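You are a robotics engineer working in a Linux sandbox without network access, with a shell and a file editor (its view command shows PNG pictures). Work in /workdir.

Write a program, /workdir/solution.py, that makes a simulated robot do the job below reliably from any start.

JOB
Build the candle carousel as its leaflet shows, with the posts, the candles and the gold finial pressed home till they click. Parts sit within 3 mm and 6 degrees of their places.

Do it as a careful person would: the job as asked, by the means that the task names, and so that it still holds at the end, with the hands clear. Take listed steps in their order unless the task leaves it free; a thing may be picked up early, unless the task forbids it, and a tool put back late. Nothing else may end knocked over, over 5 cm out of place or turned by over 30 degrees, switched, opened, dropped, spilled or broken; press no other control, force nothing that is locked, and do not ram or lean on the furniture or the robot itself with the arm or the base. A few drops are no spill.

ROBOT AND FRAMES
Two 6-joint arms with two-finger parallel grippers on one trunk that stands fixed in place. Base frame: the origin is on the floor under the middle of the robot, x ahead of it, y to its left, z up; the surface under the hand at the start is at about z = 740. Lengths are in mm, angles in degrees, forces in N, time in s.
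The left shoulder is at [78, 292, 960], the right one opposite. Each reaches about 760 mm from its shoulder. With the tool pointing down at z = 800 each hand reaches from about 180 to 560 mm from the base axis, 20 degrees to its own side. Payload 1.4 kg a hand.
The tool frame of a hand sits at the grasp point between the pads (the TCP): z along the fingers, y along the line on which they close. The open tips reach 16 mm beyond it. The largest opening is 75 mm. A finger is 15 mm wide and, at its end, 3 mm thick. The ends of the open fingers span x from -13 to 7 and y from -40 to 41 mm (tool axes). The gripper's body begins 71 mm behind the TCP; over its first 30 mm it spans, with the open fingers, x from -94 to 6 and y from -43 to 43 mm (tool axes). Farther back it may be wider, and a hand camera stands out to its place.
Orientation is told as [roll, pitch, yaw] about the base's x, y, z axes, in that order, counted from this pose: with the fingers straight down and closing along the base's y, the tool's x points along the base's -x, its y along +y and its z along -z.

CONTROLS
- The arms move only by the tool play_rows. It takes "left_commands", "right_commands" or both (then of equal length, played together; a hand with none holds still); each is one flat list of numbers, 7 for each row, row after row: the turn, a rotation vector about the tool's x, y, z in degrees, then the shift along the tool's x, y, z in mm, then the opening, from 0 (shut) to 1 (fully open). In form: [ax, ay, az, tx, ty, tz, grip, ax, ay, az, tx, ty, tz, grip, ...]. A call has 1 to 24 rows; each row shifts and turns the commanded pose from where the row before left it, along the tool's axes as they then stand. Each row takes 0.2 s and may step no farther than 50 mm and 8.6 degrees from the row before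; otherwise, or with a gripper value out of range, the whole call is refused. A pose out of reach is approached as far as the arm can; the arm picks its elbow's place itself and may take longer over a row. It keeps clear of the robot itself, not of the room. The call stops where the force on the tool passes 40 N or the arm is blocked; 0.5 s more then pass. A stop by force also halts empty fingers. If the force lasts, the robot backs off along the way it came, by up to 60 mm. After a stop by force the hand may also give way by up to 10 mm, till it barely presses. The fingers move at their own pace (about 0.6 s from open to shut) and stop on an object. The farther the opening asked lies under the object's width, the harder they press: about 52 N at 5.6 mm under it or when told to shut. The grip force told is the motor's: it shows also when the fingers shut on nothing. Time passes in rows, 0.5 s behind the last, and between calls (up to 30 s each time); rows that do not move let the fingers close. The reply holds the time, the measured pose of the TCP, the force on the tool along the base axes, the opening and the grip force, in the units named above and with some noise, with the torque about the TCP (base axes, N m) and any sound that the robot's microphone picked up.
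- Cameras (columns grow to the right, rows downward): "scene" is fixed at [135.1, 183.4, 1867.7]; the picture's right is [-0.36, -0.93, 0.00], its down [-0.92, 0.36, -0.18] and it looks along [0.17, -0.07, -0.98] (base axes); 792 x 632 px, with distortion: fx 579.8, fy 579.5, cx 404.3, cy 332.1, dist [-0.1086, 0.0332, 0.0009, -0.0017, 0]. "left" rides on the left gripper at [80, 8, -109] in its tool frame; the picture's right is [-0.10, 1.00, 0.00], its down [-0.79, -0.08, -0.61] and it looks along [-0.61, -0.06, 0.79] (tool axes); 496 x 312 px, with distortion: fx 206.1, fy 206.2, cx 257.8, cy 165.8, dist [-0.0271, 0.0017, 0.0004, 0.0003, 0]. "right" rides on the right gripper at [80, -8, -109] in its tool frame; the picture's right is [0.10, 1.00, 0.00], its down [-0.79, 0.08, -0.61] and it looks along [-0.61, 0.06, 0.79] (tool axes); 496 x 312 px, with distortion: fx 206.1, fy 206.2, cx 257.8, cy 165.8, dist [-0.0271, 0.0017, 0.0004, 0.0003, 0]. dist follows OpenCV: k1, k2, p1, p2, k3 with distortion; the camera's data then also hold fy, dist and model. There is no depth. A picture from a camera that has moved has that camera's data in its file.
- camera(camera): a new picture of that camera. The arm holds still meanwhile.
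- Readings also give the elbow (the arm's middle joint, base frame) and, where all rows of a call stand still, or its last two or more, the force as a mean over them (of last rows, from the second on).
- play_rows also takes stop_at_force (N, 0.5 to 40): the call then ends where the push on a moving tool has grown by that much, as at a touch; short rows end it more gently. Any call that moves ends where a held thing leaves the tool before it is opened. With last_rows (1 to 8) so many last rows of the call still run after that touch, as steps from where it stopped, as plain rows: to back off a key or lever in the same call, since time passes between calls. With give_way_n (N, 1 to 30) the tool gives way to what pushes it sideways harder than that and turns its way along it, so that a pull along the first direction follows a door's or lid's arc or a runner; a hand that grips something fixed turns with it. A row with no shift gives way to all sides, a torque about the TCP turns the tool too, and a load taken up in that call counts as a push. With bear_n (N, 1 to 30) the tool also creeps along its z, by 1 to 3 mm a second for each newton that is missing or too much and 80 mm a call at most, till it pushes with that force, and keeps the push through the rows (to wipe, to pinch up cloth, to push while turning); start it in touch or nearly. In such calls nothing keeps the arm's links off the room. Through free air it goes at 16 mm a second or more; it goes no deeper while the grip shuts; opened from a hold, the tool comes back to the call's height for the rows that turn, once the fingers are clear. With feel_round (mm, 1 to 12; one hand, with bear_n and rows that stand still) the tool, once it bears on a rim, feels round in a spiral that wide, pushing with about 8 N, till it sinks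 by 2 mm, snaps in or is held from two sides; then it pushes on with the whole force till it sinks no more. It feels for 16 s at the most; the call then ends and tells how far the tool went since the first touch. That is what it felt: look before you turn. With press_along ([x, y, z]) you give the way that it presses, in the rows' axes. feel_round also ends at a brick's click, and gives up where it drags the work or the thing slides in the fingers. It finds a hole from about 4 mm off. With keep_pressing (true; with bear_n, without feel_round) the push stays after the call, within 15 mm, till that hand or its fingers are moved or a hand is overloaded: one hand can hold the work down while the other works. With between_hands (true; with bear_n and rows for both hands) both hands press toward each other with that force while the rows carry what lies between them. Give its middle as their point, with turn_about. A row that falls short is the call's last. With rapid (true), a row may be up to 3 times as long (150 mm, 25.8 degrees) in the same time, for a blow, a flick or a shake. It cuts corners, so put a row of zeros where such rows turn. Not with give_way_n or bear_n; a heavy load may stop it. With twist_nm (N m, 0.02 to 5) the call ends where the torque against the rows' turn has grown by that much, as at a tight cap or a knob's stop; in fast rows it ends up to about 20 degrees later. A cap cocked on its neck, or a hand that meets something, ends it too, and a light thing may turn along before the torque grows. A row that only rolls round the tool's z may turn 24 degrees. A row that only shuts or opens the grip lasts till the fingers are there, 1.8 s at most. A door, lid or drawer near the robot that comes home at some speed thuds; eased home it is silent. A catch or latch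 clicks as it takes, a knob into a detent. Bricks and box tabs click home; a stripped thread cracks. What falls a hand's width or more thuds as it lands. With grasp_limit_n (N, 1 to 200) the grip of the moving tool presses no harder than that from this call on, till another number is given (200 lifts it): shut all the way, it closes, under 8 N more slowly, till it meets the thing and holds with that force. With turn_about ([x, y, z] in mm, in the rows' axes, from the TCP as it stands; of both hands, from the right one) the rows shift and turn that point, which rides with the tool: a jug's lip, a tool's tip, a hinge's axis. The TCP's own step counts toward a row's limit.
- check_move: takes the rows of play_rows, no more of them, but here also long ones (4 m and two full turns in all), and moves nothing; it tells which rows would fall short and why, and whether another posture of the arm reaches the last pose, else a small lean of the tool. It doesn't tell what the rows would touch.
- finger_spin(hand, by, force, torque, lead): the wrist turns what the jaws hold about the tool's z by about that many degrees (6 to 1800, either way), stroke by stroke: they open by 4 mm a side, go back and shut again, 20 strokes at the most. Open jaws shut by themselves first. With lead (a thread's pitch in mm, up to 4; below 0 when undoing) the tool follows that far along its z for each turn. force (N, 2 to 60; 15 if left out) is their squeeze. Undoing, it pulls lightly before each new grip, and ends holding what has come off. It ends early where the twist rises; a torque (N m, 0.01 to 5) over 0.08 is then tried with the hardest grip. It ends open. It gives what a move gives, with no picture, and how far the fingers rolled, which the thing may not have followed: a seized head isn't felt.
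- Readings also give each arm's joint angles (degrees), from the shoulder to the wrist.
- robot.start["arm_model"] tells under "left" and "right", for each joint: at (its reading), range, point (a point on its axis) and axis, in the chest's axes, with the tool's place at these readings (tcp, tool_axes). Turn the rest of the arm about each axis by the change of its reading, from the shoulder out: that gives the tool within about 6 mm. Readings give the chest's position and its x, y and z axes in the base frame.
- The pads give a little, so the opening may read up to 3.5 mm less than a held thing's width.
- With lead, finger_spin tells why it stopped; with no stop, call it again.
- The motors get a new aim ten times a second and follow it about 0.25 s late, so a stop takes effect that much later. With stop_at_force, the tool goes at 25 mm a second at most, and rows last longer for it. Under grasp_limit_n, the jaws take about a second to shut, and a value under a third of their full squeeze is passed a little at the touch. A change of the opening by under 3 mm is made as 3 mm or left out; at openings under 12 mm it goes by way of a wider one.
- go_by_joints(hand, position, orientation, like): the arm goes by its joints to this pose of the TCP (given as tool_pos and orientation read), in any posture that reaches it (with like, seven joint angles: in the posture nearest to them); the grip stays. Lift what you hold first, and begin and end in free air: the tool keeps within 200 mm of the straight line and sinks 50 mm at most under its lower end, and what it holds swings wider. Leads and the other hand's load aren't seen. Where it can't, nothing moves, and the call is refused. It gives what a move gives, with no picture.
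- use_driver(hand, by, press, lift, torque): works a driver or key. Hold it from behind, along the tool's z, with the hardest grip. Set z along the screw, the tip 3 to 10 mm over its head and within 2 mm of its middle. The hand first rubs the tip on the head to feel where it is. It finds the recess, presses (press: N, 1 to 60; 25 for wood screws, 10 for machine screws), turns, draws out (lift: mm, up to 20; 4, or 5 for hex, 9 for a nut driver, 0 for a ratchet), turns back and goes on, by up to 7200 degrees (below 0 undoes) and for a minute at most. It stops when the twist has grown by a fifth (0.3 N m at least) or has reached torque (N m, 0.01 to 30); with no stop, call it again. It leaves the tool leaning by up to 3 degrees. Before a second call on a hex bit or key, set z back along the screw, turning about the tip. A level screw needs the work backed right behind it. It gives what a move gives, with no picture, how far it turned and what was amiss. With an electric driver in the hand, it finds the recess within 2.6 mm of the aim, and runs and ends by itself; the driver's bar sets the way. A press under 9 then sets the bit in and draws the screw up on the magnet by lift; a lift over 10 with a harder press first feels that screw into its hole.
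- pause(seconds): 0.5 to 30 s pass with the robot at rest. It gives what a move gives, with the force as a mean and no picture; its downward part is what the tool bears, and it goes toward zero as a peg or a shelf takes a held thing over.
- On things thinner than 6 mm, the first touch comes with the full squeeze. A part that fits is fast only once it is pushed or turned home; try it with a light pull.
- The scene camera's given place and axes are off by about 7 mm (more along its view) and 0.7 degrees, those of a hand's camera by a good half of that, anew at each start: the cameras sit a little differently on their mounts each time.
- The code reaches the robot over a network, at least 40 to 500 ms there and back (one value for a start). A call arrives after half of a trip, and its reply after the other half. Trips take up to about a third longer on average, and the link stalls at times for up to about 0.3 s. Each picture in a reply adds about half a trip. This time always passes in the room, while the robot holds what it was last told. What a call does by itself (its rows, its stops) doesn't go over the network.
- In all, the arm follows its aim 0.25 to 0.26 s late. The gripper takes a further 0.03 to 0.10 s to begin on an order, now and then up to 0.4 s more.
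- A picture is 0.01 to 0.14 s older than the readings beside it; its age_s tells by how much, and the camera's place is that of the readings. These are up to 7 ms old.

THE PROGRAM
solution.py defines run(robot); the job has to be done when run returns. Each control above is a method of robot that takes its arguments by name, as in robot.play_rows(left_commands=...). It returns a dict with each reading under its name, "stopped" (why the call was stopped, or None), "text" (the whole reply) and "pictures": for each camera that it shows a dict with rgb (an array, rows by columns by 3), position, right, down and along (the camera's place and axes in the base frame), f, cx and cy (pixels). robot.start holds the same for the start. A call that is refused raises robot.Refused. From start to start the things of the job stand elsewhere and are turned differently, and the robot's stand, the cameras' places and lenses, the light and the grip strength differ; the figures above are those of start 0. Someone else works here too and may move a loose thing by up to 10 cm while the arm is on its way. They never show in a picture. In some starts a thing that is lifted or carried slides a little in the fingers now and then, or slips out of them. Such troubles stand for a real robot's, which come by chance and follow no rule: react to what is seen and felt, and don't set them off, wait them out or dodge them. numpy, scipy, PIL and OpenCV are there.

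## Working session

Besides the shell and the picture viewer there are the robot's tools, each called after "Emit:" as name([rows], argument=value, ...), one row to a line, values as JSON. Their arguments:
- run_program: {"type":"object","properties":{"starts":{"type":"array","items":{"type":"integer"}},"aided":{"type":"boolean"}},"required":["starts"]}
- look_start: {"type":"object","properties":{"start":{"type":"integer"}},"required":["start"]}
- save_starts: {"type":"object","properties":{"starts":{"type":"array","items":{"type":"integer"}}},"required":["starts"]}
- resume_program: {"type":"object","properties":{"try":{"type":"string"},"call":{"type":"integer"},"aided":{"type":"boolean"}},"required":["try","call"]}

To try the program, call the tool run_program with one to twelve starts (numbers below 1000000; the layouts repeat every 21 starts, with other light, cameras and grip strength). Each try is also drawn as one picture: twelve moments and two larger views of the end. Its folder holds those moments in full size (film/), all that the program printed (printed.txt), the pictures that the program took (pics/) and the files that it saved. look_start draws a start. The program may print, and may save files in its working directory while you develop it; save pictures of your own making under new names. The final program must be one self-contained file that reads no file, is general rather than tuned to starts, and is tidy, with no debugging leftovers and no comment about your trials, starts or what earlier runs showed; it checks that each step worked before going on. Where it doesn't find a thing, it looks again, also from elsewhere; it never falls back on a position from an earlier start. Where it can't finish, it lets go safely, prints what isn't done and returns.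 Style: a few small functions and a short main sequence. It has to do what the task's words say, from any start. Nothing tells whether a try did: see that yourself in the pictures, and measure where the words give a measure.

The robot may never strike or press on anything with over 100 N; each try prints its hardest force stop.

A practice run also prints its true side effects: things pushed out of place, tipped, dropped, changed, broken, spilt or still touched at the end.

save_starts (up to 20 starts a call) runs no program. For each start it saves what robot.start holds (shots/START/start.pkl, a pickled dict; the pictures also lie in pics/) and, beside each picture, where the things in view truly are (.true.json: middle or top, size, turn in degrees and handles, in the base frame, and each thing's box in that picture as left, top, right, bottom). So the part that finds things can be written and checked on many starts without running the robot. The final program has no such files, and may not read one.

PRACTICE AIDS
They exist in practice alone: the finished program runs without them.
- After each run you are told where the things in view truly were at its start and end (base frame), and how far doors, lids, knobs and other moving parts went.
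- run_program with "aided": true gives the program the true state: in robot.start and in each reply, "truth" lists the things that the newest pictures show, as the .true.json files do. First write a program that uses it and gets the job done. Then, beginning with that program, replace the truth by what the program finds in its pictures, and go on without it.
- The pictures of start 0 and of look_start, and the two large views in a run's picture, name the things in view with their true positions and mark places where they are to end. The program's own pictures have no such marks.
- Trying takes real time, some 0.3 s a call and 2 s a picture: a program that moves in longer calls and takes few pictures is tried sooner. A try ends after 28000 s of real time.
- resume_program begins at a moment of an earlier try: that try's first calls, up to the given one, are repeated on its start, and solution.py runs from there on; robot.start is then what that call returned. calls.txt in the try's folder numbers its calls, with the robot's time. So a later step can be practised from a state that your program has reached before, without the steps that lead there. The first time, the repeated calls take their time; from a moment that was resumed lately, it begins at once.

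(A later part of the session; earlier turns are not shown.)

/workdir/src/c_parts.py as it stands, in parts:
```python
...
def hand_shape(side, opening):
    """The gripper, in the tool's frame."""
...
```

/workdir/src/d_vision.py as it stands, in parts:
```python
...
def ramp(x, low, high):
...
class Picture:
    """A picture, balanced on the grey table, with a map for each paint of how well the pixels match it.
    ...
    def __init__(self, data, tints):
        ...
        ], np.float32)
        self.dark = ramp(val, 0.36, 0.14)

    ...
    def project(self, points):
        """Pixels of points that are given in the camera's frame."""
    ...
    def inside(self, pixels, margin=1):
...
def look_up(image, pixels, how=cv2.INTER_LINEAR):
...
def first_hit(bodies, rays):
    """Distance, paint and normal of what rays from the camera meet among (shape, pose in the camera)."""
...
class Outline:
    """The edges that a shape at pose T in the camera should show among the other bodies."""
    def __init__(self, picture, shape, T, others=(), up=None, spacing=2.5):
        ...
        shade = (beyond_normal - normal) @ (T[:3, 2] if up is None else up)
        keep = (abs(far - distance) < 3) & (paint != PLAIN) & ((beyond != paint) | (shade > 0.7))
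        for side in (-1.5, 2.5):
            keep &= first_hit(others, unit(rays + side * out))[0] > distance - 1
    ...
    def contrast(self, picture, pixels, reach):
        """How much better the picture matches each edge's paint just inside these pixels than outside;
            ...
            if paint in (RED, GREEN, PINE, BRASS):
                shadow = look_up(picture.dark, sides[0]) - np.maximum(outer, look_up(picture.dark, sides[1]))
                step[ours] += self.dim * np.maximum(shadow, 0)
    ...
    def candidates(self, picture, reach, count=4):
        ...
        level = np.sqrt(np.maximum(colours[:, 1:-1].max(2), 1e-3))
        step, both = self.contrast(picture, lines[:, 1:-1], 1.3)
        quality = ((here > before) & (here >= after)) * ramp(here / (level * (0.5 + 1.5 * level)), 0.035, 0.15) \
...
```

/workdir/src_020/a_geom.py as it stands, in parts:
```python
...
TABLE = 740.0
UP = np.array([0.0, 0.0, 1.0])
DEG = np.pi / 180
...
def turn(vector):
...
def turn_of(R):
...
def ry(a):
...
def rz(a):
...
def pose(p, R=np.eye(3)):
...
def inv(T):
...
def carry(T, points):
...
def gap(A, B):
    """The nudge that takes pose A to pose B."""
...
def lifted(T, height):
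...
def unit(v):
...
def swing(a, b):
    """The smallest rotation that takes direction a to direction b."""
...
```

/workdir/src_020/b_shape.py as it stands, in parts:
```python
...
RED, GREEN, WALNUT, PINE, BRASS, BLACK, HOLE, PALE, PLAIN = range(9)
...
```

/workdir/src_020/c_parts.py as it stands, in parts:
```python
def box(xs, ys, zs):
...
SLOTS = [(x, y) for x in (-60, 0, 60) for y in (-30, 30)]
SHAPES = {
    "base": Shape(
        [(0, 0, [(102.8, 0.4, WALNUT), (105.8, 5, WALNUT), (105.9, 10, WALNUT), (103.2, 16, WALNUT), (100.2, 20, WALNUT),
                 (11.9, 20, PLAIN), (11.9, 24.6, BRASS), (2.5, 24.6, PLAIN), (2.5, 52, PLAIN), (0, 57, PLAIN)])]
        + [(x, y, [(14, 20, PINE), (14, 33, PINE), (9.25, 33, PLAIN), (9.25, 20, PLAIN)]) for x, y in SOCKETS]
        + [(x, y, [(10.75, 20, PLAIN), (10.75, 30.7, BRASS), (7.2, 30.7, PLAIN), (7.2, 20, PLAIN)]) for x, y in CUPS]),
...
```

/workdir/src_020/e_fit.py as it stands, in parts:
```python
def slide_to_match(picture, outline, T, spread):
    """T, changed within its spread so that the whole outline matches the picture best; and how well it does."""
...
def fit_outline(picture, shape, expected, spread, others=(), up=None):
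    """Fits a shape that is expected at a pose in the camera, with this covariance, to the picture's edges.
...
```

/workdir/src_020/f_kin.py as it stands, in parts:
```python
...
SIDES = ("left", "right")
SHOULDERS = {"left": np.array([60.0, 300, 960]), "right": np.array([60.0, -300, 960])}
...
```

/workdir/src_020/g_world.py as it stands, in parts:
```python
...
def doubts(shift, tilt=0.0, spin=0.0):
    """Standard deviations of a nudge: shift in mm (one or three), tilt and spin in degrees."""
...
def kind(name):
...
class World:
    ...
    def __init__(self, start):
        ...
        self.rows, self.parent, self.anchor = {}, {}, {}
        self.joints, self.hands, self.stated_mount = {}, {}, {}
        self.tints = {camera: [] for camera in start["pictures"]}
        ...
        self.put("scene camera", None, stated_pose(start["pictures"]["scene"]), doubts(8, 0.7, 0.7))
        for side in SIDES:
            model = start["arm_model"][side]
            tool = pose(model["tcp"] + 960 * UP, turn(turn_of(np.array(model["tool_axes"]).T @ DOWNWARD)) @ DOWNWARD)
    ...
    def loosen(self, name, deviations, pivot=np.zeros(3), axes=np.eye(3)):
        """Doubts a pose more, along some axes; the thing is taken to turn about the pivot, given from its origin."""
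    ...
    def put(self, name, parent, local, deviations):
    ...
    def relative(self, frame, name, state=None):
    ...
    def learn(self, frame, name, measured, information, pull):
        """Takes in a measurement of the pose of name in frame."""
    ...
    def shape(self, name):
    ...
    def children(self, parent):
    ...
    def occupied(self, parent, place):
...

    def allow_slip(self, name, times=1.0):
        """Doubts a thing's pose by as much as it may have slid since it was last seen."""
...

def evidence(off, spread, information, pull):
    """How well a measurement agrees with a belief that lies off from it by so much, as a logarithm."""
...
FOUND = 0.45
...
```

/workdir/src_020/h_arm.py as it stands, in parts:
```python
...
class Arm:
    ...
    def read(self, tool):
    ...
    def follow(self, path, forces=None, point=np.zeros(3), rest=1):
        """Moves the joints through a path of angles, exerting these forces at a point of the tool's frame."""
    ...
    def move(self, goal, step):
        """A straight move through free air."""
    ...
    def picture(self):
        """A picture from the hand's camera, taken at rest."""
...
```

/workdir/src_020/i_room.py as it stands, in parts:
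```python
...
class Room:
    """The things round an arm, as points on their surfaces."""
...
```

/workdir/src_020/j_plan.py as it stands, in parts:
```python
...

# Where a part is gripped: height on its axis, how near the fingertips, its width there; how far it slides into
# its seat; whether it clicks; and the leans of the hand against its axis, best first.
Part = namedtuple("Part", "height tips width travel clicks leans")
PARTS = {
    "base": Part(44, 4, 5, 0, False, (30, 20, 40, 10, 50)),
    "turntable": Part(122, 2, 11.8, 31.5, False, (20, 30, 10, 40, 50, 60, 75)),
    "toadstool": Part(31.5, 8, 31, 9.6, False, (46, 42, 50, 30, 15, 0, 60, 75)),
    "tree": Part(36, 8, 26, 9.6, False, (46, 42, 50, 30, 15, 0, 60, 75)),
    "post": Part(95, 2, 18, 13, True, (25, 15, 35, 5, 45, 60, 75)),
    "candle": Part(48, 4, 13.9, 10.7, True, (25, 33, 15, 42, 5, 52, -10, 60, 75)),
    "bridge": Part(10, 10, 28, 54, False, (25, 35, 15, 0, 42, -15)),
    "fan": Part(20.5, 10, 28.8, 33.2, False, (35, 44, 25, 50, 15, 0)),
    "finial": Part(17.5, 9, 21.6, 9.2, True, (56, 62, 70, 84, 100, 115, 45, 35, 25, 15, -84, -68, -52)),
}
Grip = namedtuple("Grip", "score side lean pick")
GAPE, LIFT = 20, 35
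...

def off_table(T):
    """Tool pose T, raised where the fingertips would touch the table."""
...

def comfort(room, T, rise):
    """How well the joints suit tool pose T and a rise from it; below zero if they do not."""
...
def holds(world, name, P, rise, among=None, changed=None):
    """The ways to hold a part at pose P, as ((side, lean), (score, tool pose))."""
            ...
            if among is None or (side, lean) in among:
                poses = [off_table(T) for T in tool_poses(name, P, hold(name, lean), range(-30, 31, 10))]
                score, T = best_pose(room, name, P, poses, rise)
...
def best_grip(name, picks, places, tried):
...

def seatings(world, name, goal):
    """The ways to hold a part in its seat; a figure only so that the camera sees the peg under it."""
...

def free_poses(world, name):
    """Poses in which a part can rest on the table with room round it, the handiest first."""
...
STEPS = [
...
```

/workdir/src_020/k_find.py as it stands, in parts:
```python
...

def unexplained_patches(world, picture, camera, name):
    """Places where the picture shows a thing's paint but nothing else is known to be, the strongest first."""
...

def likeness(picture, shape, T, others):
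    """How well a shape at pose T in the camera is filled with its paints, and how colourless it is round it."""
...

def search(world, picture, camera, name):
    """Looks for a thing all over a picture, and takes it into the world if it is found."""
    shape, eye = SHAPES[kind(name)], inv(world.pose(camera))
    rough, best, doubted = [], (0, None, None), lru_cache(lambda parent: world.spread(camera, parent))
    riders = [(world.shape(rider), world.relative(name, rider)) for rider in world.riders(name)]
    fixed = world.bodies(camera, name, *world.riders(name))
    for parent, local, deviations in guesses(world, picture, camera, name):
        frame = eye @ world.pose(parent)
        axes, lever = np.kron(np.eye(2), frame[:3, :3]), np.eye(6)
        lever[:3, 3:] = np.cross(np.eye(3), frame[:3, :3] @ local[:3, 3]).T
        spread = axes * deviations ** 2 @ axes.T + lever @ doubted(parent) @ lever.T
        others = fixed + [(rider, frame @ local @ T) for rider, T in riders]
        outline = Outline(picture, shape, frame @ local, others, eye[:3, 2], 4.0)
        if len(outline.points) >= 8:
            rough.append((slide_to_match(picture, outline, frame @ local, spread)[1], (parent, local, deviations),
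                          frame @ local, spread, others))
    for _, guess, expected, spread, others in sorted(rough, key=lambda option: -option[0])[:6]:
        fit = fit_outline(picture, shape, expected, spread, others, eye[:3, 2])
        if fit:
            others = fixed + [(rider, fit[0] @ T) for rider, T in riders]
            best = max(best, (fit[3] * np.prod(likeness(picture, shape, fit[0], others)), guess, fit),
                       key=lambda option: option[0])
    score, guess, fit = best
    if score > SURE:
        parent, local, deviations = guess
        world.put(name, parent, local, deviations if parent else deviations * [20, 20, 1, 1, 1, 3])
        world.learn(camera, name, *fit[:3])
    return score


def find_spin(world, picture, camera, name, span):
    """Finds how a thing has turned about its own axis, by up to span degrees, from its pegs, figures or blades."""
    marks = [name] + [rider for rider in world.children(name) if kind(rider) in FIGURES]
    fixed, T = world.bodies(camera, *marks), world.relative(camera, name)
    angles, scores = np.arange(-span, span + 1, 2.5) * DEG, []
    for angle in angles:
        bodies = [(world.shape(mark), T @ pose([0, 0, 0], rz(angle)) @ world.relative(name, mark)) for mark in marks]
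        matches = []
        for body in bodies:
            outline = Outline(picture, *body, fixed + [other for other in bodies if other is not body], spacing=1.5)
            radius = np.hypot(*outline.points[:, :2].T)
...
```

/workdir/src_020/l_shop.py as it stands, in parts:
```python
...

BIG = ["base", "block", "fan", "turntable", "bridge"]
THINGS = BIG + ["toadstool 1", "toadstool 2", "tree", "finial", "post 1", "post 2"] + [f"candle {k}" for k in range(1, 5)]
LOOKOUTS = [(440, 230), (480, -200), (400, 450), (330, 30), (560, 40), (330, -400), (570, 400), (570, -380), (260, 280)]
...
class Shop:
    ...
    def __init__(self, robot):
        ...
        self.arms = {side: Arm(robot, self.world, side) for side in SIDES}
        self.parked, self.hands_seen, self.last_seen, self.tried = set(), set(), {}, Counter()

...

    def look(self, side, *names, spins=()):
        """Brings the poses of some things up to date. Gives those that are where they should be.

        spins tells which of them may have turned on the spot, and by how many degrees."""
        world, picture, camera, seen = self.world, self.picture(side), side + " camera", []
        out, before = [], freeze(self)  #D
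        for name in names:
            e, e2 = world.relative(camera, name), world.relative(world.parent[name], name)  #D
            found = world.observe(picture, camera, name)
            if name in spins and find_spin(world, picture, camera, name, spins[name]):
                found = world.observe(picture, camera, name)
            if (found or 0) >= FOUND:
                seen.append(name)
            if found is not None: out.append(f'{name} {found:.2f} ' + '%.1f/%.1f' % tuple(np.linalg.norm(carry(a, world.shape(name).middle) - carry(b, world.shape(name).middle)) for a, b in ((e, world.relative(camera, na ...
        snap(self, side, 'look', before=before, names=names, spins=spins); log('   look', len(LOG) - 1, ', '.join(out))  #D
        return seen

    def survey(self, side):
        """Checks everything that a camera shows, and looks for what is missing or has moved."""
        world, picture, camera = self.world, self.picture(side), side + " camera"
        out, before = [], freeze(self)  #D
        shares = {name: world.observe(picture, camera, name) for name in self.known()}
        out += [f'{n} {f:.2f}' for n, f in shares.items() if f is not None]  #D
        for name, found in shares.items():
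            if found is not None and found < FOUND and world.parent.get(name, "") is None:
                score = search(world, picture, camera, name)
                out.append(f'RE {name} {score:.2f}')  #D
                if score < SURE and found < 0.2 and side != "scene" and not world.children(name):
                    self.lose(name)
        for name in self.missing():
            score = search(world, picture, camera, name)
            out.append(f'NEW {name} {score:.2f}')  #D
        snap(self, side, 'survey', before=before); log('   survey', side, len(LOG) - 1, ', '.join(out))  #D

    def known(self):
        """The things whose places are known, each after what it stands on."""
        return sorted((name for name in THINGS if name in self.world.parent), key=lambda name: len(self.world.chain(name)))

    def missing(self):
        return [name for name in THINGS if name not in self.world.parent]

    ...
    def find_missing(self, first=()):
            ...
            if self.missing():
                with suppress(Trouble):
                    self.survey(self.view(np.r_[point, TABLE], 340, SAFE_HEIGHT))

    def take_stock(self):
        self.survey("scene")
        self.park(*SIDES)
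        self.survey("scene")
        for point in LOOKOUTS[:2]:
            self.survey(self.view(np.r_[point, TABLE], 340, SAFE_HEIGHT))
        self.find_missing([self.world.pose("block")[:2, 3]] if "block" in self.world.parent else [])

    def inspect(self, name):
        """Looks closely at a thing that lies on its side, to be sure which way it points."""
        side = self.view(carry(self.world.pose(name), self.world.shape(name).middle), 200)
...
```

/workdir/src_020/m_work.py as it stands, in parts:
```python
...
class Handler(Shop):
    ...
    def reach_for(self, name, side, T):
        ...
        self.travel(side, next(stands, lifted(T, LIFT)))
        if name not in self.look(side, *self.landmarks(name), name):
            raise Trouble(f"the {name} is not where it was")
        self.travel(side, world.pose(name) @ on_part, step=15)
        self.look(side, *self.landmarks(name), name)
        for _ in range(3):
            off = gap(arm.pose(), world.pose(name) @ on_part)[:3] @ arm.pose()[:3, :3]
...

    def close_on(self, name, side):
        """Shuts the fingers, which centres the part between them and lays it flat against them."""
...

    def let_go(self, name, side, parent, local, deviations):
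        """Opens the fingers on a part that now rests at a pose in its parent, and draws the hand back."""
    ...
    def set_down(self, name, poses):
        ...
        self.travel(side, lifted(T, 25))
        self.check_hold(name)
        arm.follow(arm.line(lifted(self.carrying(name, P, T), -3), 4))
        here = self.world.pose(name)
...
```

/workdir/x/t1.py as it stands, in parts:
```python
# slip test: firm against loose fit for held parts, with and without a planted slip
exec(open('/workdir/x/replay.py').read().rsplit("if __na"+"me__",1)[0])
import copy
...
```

View /workdir/v/s.png

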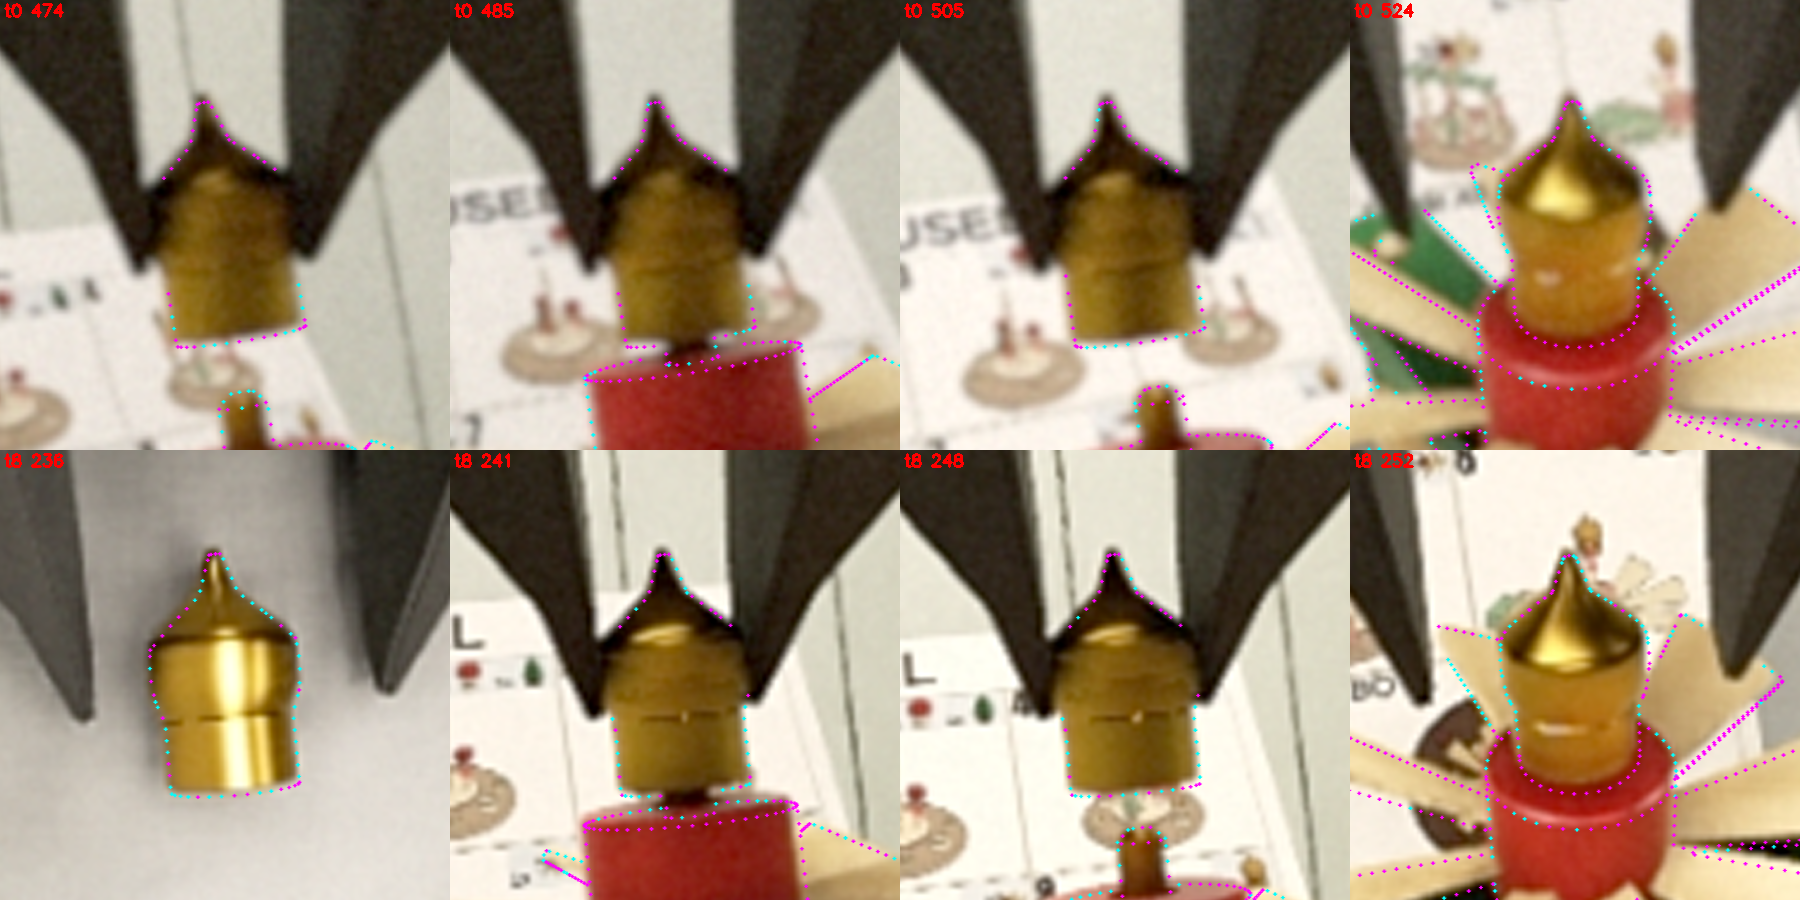

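```bash
cd /workdir && cat > x/t2.py <<'EOF'
exec(open('/workdir/x/replay.py').read().rsplit("if __na"+"me__",1)[0])
cases=[('020_start0',i,'finial') for i in (474,485,505,518,523,524,525)]+[('020_start8',i,'finial') for i in (236,241,248,251,252,253)]
Ls={r:load(r) for r in {c[0] for c in cases}}
def test():
    out=[]
    for r,i,n in cases:
        e=Ls[r][i];P=Picture(e['pic'],list(e['tints']));eye=inv(e['cam'])
        B={m:(hand_shape(m,round(e['opening'][m]*2)/2) if m in SIDES else SHAPES[kind(m)],eye@T) for m,T in e['poses'].items()}
        f=fit_outline(P,*B[n],cov(2,2),[b for k,b in B.items() if k!=n],eye[:3,2]);out.append(f[3])
    print(np.array(out))
test()
src=open('/workdir/src/d_vision.py').read()
for a,b in [("shadow = look_up(picture.dark, sides[0])","shadow = look_up(picture.dark, sides[0] - 0.6 * self.normals[ours, None])"),
 ("shadow = look_up(picture.dark, sides[0])","shadow = look_up(picture.dark, sides[0] - 1.0 * self.normals[ours, None])"),
 ("ramp(val, 0.36, 0.14)","ramp(val, 0.5, 0.2)"),("lines[:, 1:-1], 1.3)","lines[:, 1:-1], 1.7)"),("lines[:, 1:-1], 1.3)","lines[:, 1:-1], 2.0)")]:
    assert a in src;exec(src.replace(a,b));print(b[-40:]);test()
EOF
python3 x/t2.py
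```

```text
[0.43 0.52 0.6  0.44 0.48 0.44 0.62 0.9  0.95 0.93 0.46 0.66 0.53]
des[0] - 0.6 * self.normals[ours, None])
[0.65 0.87 0.8  0.76 0.46 0.46 0.62 0.9  0.97 0.93 0.46 0.66 0.51]
des[0] - 1.0 * self.normals[ours, None])
[0.65 0.92 0.86 0.76 0.46 0.52 0.62 0.91 0.95 0.95 0.46 0.66 0.53]
ramp(val, 0.5, 0.2)
[0.59 0.9  0.86 0.7  0.48 0.51 0.62 0.91 0.97 0.93 0.46 0.66 0.51]
lines[:, 1:-1], 1.7)
[0.73 0.81 0.82 0.76 0.5  0.56 0.64 0.91 0.95 0.93 0.53 0.71 0.53]
lines[:, 1:-1], 2.0)
[0.8  0.91 0.9  0.85 0.5  0.64 0.61 0.93 0.95 0.93 0.53 0.7  0.52]
```

```bash
cd /workdir && python3 - <<'EOF'
import sys;sys.path.insert(0,'x')
from ed import *
sub('d_vision','self.dark = ramp(val, 0.36, 0.14)','self.dark = ramp(val, 0.45, 0.18)')
sub('d_vision',"shadow = look_up(picture.dark, sides[0]) - np.maximum(outer, look_up(picture.dark, sides[1]))",
"""deeper = sides[0] - 0.6 * self.normals[ours, None]
                shadow = look_up(picture.dark, deeper) - np.maximum(outer, look_up(picture.dark, sides[1]))""")
EOF
cat > x/t3.py <<'EOF'
exec(open('/workdir/x/t2.py').read().split('def test')[0]);ims=[]
for r,i,n in [cases[k] for k in (4,5,10,12)]:
    e=Ls[r][i];P=Picture(e['pic'],list(e['tints']));eye=inv(e['cam'])
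    B={m:(hand_shape(m,round(e['opening'][m]*2)/2) if m in SIDES else SHAPES[kind(m)],eye@T) for m,T in e['poses'].items()}
    O=[b for k,b in B.items() if k!=n];f=fit_outline(P,*B[n],cov(2,2),O,eye[:3,2]);print(f[3]);ims.append(draw(P,B[n][0],f[0],O,400,8,eye[:3,2]))
h=max(i.shape[0] for i in ims);cv2.imwrite('v/s.png',np.hstack([np.pad(i,((0,h-i.shape[0]),(0,0),(0,0))) for i in ims]))
EOF
python3 x/t3.py
```

```text
0.47886527
0.5329364
0.46168488
0.51461893
```

View /workdir/v/s.png

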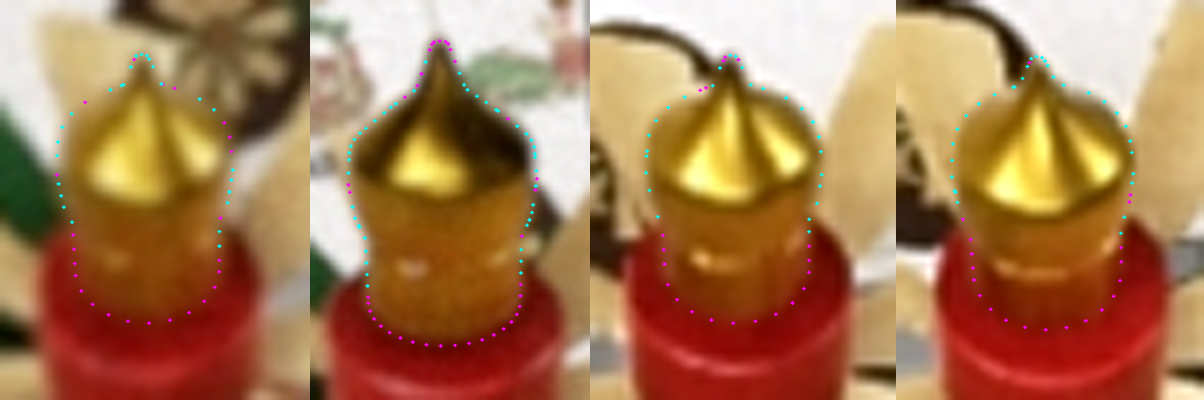

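```bash
cd /workdir && cp -r src src_021pre && cat > /tmp/e.py <<'EOF'
import sys;sys.path.insert(0,'/workdir/x')
from ed import *
# vision
sub('d_vision',"""        keep = (abs(far - distance) < 3) & (paint != PLAIN) & ((beyond != paint) | (shade > 0.7))
""","""        mirrored = (paint == BRASS) & (beyond == RED)
        keep = (abs(far - distance) < 3) & (paint != PLAIN) & ((beyond != paint) | (shade > 0.7)) & ~mirrored
""")
# world
sub('g_world',"self.joints, self.hands, self.stated_mount = {}, {}, {}","self.joints, self.hands, self.stated_mount, self.handled = {}, {}, {}, set()")
between('g_world',"    def allow_slip(","def evidence",'''    def allow_slip(self, name):
        """Doubts a thing's pose by as much as it may have slid since it was last seen."""
        parent = self.parent[name]
        if parent in SIDES:
            up, across = unit(self.pose(parent)[2, :3] * [1, 0, 1]), np.array([0, 1, 0])
            self.loosen(name, np.r_[1.2, 0.3, 4, np.array([1, 6, 1]) * DEG],
                        -self.anchor[name][:3, 3], np.c_[np.cross(across, up), across, up])
        elif parent is None:
            self.loosen(name, doubts([3, 3, 0], 0, 3))
        elif name in ("turntable", "fan"):
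            self.loosen(name, doubts(0.15, 0.8, 3))

    def observe(self, picture, camera, name):
        """Learns from a thing in a picture. Gives the share of its outline that was found, None if out of view.

        The thing is taken to have slid only if the picture clearly says so."""
        firm, spread = self.covariance.copy(), self.spread(camera, name)
        unmoved = self.parent[name] in SIDES and self.fit(picture, camera, name)
        self.allow_slip(name)
        fit = self.fit(picture, camera, name)
        if unmoved and (not fit or fit[3] < unmoved[3] + 0.06):
            fit, self.covariance = unmoved, firm
        if fit and fit[3] >= FOUND:
            off = gap(fit[0], self.relative(camera, name))
            if evidence(off, self.spread(camera, name), *fit[1:3]) < evidence(off, spread, *fit[1:3]) + 2.5:
                self.covariance = firm
            self.learn(camera, name, *fit[:3])
        else:
            self.covariance = firm
        return fit and fit[3]


''')
# plan
between('j_plan',"# Where a part is gripped","Grip = ",'''# Where a part is gripped: height on its axis, how near the fingertips, its width there; how far it slides into
# its seat and how well it has to be aimed; whether it clicks; and the leans of the hand to its axis, best first.
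Part = namedtuple("Part", "height tips width travel aim clicks leans")
PARTS = {
    "base": Part(44, 4, 5, 0, 0, False, (30, 20, 40, 10, 50)),
    "turntable": Part(122, 2, 11.8, 31.5, 1.5, False, (20, 30, 10, 40, 50, 60, 75)),
    "toadstool": Part(31.5, 8, 31, 9.6, 1.5, False, (46, 42, 50, 30, 15, 0, 60, 75)),
    "tree": Part(36, 8, 26, 9.6, 1.5, False, (46, 42, 50, 30, 15, 0, 60, 75)),
    "post": Part(95, 2, 18, 13, 1.1, True, (25, 15, 35, 5, 45, 60, 75)),
    "candle": Part(48, 4, 13.9, 10.7, 1.1, True, (25, 33, 15, 42, 5, 52, -10, 60, 75)),
    "bridge": Part(10, 10, 28, 54, 0.7, False, (25, 35, 15, 0, 42, -15)),
    "fan": Part(20.5, 10, 28.8, 33.2, 1.1, False, (35, 44, 25, 50, 15, 0)),
    "finial": Part(17.5, 9, 21.6, 9.2, 1.4, True, (56, 62, 70, 84, 100, 115, 45, 35, 25, 15, -84, -68, -52)),
}
''')
between('j_plan',"def off_table","def comfort",'''def off_floor(T, floor):
    """Tool pose T, raised where the fingertips would touch what the part rests on."""
    lowest = max(TABLE + 2, floor + 4 * (floor > TABLE + 10))
    return lifted(T, max(0, lowest - carry(T, box((-4, 5.5), (-15, 15), (15,)))[:, 2].min()))


''')
sub('j_plan',"""    for side in SIDES:
        room = Room(world, side, P[0, 3] + 35, changed=(changed or {}) | {name: P})""","""    floor = carry(P, world.shape(name).extent)[:, 2].min()
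    for side in SIDES:
        room = Room(world, side, P[0, 3] + 35, changed=(changed or {}) | {name: P})""")
sub('j_plan',"off_table(T) for T","off_floor(T, floor) for T")
between('j_plan',"def seatings","def free_poses",'''def seatings(world, name, goal, changed=None):
    """The ways to hold a part in its seat; a figure only so that the camera sees the peg under it."""
    among = set(product(SIDES, PARTS[kind(name)].leans[:3])) if kind(name) in FIGURES else None
    return dict(holds(world, name, goal, rise_from(name), among, changed))


def choose_grip(world, name, goal, tried):
    places = seatings(world, name, goal)
    return best_grip(name, dict(holds(world, name, world.pose(name), lift_for(name), places)), places, tried)


def choose_spin(world, name, seats, tried):
    """The turn of the turntable that gives the best grip on a figure; 0 if none gains anything."""
    P, picks, options = world.pose("turntable"), dict(holds(world, name, world.pose(name), LIFT)), []
    for seat in seats if picks else ():
        facings = [np.angle(complex(*carry(inv(P), SHOULDERS[side])[:2]) / complex(*seat[:2])) for side in SIDES]
        for angle in [0, *facings]:
            turned = P @ pose([0, 0, 0], rz(angle))
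            changed = {other: turned @ inv(P) @ world.pose(other) for other in ["turntable", *world.riders("turntable")]}
            places = seatings(world, name, turned @ pose(seat), changed)
            grip = best_grip(name, picks, places, tried)
            score = grip.score if grip else max((score - 60 for score, _ in places.values()), default=-100)
            options.append((score - 4 * bool(angle) - abs(angle) / (20 * DEG), angle))
    return max(options, default=(0, 0))[1]


''')
# find
between('k_find',"def unexplained_patches","def likeness",'''def floors(world, name):
    """The height of what a thing could rest on, over the field; only a part that was handled can be off the table."""
    heights = np.full(FIELD.shape[:2], TABLE)
    for support, radius, top in (("base", 100, 20), ("turntable", 53, 7.5)):
        if name in world.handled and kind(name) not in BIG and support in world.parent:
            P = world.pose(support)
            heights[(np.linalg.norm(FIELD - P[:2, 3], axis=2) < radius) & (P[2, 2] > 0.9)] = P[2, 3] + top
    return heights


def unexplained_patches(world, picture, camera, name):
    """Places where the picture shows a thing's paint but nothing else is known to be, the strongest first.

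    Each comes with the height of the floor under it."""
    patch, eye, floor = PATCHES[kind(name)], inv(world.pose(camera)), floors(world, name)
    level = (resting(name, patch.tilts[0], 0, np.zeros(2), 0) @ [0, 0, patch.height, 1])[2]
    spots = np.dstack([FIELD, floor + level])
    seen = carry(eye, spots.reshape(-1, 3))
    pixels = picture.project(seen)
    paint = look_up(picture.paints[patch.paint], pixels.reshape(FIELD.shape)).ravel()
    paint *= picture.inside(pixels) & (seen[:, 2] > 0.4 * np.linalg.norm(seen, axis=1))
    painted, hidden = np.flatnonzero(paint > 0.05), np.zeros(len(paint), np.uint8)
    sought = [] if world.parent.get(name) else [name, *world.riders(name)]
    far, known, _ = first_hit(world.bodies(camera, *sought), unit(seen[painted]))
    hidden[painted] = np.isin(known, (patch.paint, PLAIN)) | (far < np.linalg.norm(seen[painted], axis=1) + 6)
    hidden = cv2.dilate(hidden.reshape(FIELD.shape[:2]), np.ones((3, 3)))
    paint = paint.reshape(hidden.shape) * (1 - hidden) * over_table(picture, eye)
    near, wide = (gaussian_filter(paint, size / 4, mode="constant") for size in (patch.size, 2 * patch.size))
    strength = near - wide
    peaks = (strength == maximum_filter(strength, 7)) & (strength > 0.035)
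    best = np.argsort(-strength[peaks])[:6]
    return zip(spots[peaks][best], floor[peaks][best])


def guesses(world, picture, camera, name):
    """Where a thing might be, as (parent, pose in it, deviations, how likely that is)."""
    patch, eye = PATCHES[kind(name)], world.pose(camera)[:3, 3]
    seats = [(parent, seats) for names, parent, seats in STEPS if name in names and name in world.handled]
    if kind(name) in ("post", "candle"):
        seats.append(("block", [(*slot, 5) for slot in SLOTS]))
    for parent, places in seats if camera != "scene camera" else ():
        for place, spin in product(places, (0, 15, 30) if name == "fan" else (0,)):
            if parent in world.parent and not world.occupied(parent, place):
                yield parent, pose(place, rz(spin * DEG)), doubts([0.7, 0.7, 0.4 if parent == "block" else 2], 1,
                                                                  6 * (name == "fan")), 1.1
    former = turn_of(world.pose(name)[:3, :3])[2] if world.riders(name) else 0
    for spot, floor in unexplained_patches(world, picture, camera, name):
        for tilt in patch.tilts:
            period, spread = 360 if tilt else patch.period, 3 + patch.size / 7
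            level = (resting(name, tilt, 0, spot, floor) @ [0, 0, patch.height, 1])[2]
            place = eye + (spot - eye) * (level - eye[2]) / (spot[2] - eye[2])
            deviations = doubts([spread, spread, 0.4], 2 * bool(tilt) + 0.1, 6 * bool(period))
            odds = 0.8 if tilt and kind(name) in FIGURES and camera == "scene camera" else 1
            for yaw in former + (np.arange(0, max(period, 1), 15) - period / 2) * DEG:
                yield None, resting(name, tilt, yaw, place, floor), deviations, odds


''')
between('k_find',"def search",None,'''def search(world, picture, camera, name):
    """Looks for a thing all over a picture, and takes it into the world if it is found. Tells whether it was."""
    shape, eye = SHAPES[kind(name)], inv(world.pose(camera))
    rough, fits, doubted = [], [], lru_cache(lambda parent: world.spread(camera, parent))
    riders = [(world.shape(rider), world.relative(name, rider)) for rider in world.riders(name)]
    fixed = world.bodies(camera, name, *world.riders(name))
    for guess in guesses(world, picture, camera, name):
        parent, local, deviations, odds = guess
        frame = eye @ world.pose(parent)
        axes, lever = np.kron(np.eye(2), frame[:3, :3]), np.eye(6)
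        lever[:3, 3:] = np.cross(np.eye(3), frame[:3, :3] @ local[:3, 3]).T
        spread = axes * deviations ** 2 @ axes.T + lever @ doubted(parent) @ lever.T
        others = fixed + [(rider, frame @ local @ T) for rider, T in riders]
        outline = Outline(picture, shape, frame @ local, others, eye[:3, 2], 4.0)
        if len(outline.points) >= 8:
            match = slide_to_match(picture, outline, frame @ local, spread)[1]
            rough.append((odds * match, guess, frame @ local, spread, others))
    for _, guess, expected, spread, others in sorted(rough, key=lambda option: -option[0])[:6]:
        if fit := fit_outline(picture, shape, expected, spread, others, eye[:3, 2]):
            others = fixed + [(rider, fit[0] @ T) for rider, T in riders]
            fits.append((guess[3] * fit[3] * np.prod(likeness(picture, shape, fit[0], others)), guess, fit))
    score, guess, fit = max(fits, key=lambda option: option[0], default=(0, None, None))
    log('   search', name, '%.2f' % score, guess and guess[0], fit and carry(inv(eye) @ fit[0], shape.middle))  #D
    if score < (SURE + 0.12 if world.parent.get(name) else SURE):
        return False
    parent, local, deviations, _ = guess
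    world.put(name, parent, local, deviations if parent else deviations * [20, 20, 1, 1, 1, 3])
    world.learn(camera, name, *fit[:3])
    return True


def find_spin(world, picture, camera, name, span):
    """Finds how a thing has turned about its own axis, by up to span degrees, from what stands out on it."""
    marks = [name] + [rider for rider in world.children(name) if kind(rider) in FIGURES]
    fixed, T = world.bodies(camera, *marks), world.relative(camera, name)
    angles, scores = np.arange(-span, span + 1, 2.5) * DEG, []
    for angle in angles:
        bodies = [(world.shape(mark), T @ pose([0, 0, 0], rz(angle)) @ world.relative(name, mark)) for mark in marks]
        matches = []
        for body in bodies:
            outline = Outline(picture, *body, fixed + [other for other in bodies if other is not body], spacing=1.5)
            radius = np.hypot(*outline.points[:, :2].T)
            telling = (body is not bodies[0]) | (radius > MARKED[name][0]) & (radius < MARKED[name][1])
            matches += list(outline.contrast(picture, outline.pixels[:, None], 1.5)[0][telling, 0])
        scores.append(sum(matches) / (len(matches) + 10))
    best = np.argmax(scores - 0.03 * (angles / angles[-1]) ** 2)
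    log('   spin of', name, '%.0f' % (angles[best] / DEG), '%.2f' % scores[best], 'next %.2f' % np.max(scores, where=abs(angles - angles[best]) > 9 * DEG, initial=-1))  #D
    if scores[best] > 0.15:
        world.anchor[name] = world.anchor[name] @ pose([0, 0, 0], rz(angles[best]))
        world.loosen(name, doubts(0, 0, 2), axes=world.anchor[name][:3, :3])
    return scores[best] > 0.15


SURE = 0.36
MARKED = {"base": (60, 98), "turntable": (28, 38), "fan": (0, 80)}
BIG = ["base", "block", "fan", "turntable", "bridge"]
''')
# shop
sub('l_shop','BIG = ["base", "block", "fan", "turntable", "bridge"]\n','')
between('l_shop',"    def look(","    def known(",'''    def look(self, side, *names, spins=()):
        """Brings the poses of some things up to date. Gives, for those in view, the share that was found.

        spins tells which of them may have turned on the spot, and by how many degrees."""
        world, picture, camera, shares = self.world, self.picture(side), side + " camera", {}
        out, before = [], freeze(self)  #D
        for name in names:
            e, e2 = world.relative(camera, name), world.relative(world.parent[name], name)  #D
            shares[name] = world.observe(picture, camera, name)
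            if name in spins and find_spin(world, picture, camera, name, spins[name]):
                shares[name] = world.observe(picture, camera, name)
            if shares[name] is not None: out.append(f'{name} {shares[name]:.2f} ' + '%.1f/%.1f' % tuple(np.linalg.norm(carry(a, world.shape(name).middle) - carry(b, world.shape(name).middle)) for a, b in ((e, world.relative(camera, name)), (e2, world.relative(world.parent[name], name)))))  #D
        snap(self, side, 'look', before=before, names=names, spins=spins); log('   look', len(LOG) - 1, ', '.join(out))  #D
        return {name: share for name, share in shares.items() if share is not None}

    def follow_up(self, picture, camera, name):
        """Looks for a thing that does not show as expected: it may have turned on the spot, or moved."""
        world, parent = self.world, self.world.parent[name]
        if kind(name) in FIGURES and parent == "turntable":
            find_spin(world, picture, camera, parent, 180)
        elif name == "fan":
            find_spin(world, picture, camera, name, 23)
        found = world.observe(picture, camera, name)
        if found is not None and found < (0.25 if parent else FOUND) and not search(world, picture, camera, name):
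            if found < 0.2 and camera != "scene camera" and not parent and not world.children(name):
                self.lose(name)

    def survey(self, side):
        """Checks everything that a camera shows, and looks for what is missing or has moved."""
        world, picture, camera = self.world, self.picture(side), side + " camera"
        before = freeze(self)  #D
        shares = {name: world.observe(picture, camera, name) for name in self.known()}
        log('   survey', side, len(LOG), ', '.join(f'{n} {f:.2f}' for n, f in shares.items() if f is not None))  #D
        for name, found in shares.items():
            if found is not None and found < FOUND and world.parent[name] not in SIDES and name not in self.clicked:
                self.follow_up(picture, camera, name)
        for name in self.missing():
            search(world, picture, camera, name)
        if side == "scene" and "base" in world.parent and not world.children("base"):
            find_spin(world, picture, camera, "base", 90)
            world.observe(picture, camera, "base")
        snap(self, side, 'survey', before=before)  #D

''')
sub('l_shop',"self.parked, self.hands_seen, self.last_seen, self.tried = set(), set(), {}, Counter()","self.parked, self.hands_seen, self.clicked, self.last_seen, self.tried = set(), set(), set(), {}, Counter()")
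sub('l_shop',"""        self.park(*SIDES)
        self.survey("scene")
""","""        self.park(*SIDES)
        for name in self.world.children(None):
            self.lose(name)
        self.survey("scene")
""")
sub('l_shop','"""Looks closely at a thing that lies on its side, to be sure which way it points."""','"""Looks closely at a thing that does not simply stand on the table, to be sure how it lies."""')
# handler
sub('m_work',"""        if name not in self.look(side, *self.landmarks(name), name):
            raise Trouble(f"the {name} is not where it was")
        self.travel(side, world.pose(name) @ on_part, step=15)
        self.look(side, *self.landmarks(name), name)
""","""        if self.look(side, *self.landmarks(name), name, spins={"fan": 23}).get(name, 0) < FOUND:
            raise Trouble(f"the {name} is not where it was")
        self.travel(side, world.pose(name) @ on_part, step=15)
        if self.look(side, *self.landmarks(name), name).get(name, 1) < 0.2:
            raise Trouble(f"the {name} is not between the fingers")
""")
between('m_work',"    def close_on(","    def let_go(",'''    def hold_as(self, name, side, middle, R, doubt=0.0):
        """Takes a part to be gripped at a point of the tool's frame, with its axes R known to within doubt degrees."""
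        up = PARTS[kind(name)].height * R[:, 2]
        self.world.put(name, side, pose(middle * [1, 0, 1] - up, R), doubts(0))
        self.world.loosen(name, np.r_[0.7, 0.3, 0.7, np.hypot([0.5, 1.2, 0.5], doubt) * DEG], up)

    def close_on(self, name, side):
        """Shuts the fingers, which centres the part between them and lays it flat against them.

        Tells by how many degrees it lay askew."""
        arm, part = self.arms[side], PARTS[kind(name)]
        arm.grip(0)
        log('   width', arm.width, arm.reply[side + '_grip_force'], heard(arm.reply))  #D
        if not -4 < arm.width - part.width < 2.5:
            arm.grip(part.width + GAPE)
            raise Trouble(f"the fingers did not close on the {name}")
        L, flat = self.world.relative(side, name), np.array([1, 0, 1])
        R = swing(L[:3, 2], unit(L[:3, 2] * flat)) @ L[:3, :3]
        if name == "bridge":
            R = swing(R[:, 0], unit(R[:, 0] * flat)) @ R
        self.hold_as(name, side, carry(L, part.height * UP), R)
        self.world.handled.add(name)
        return abs(np.arcsin(L[1, 2])) / DEG

    def find_hold(self, name):
        """Tries the ways in which a part can have turned in the fingers, and keeps the one that a picture shows."""
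        world, side, options = self.world, self.world.parent[name], []
        picture, camera, L = self.picture(side), side + " camera", world.relative(side, name)
        middle, across = carry(L, PARTS[kind(name)].height * UP), np.cross([0, 1, 0], L[:3, 2])
        for pitch, skew in product((0, -15, 15, -30, 30), repeat=2):
            way = middle, ry(pitch * DEG) @ turn(skew * DEG * across) @ L[:3, :3], 5 * bool(skew)
            self.hold_as(name, side, *way)
            world.allow_slip(name)
            fit = world.fit(picture, camera, name)
            options.append(((fit[3] if fit else 0) - 0.003 * (abs(pitch) + abs(skew)), way))
        score, way = max(options, key=lambda option: option[0])
        log('   find hold', '%.2f' % score, '%.2f' % options[0][0], turn_of(way[1] @ L[:3, :3].T) / DEG)  #D
        self.hold_as(name, side, *(way if score > 0.3 else options[0][1]))
        world.allow_slip(name)
        if name == "fan":
            find_spin(world, picture, camera, name, 23)
        if (world.observe(picture, camera, name) or 0) < FOUND:
            raise Trouble(f"the {name} sits badly in the fingers")

    def check_grip(self, name):
        if self.held() != name:
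            raise Trouble(f"the {name} is lost")

    def check_hold(self, name, *others, spins=()):
        """Makes sure that a part is still in the fingers and finds how it sits there. Gives the others that were seen."""
        self.check_grip(name)
        shares = self.look(self.world.parent[name], *others, name, spins=spins)
        if shares.pop(name, 1) < FOUND:
            self.find_hold(name)
        return {other for other, share in shares.items() if share >= FOUND}

    def take(self, name, grip):
        self.tried[name, grip.side, grip.lean] += 1
        self.reach_for(name, grip.side, grip.pick)
        askew, arm = self.close_on(name, grip.side), self.arms[grip.side]
        arm.move(lifted(arm.pose(), lift_for(name)), step=10)
        log('   lifted', arm.width, 'askew %.0f' % askew, heard(arm.reply))  #D
        self.check_grip(name)
        if askew > 7:
            self.find_hold(name)
        self.check_hold(name, spins={"fan": 23})
        log('   in hand', D(gap(self.world.anchor[name], self.world.relative(grip.side, name))))  #D

''')
sub('m_work',"""        self.check_hold(name)
        arm.follow(""","""        with suppress(Trouble):
            self.check_hold(name)
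        self.check_grip(name)
        arm.follow(""")
EOF
python3 /tmp/e.py && echo ok
```

```text
ok
```

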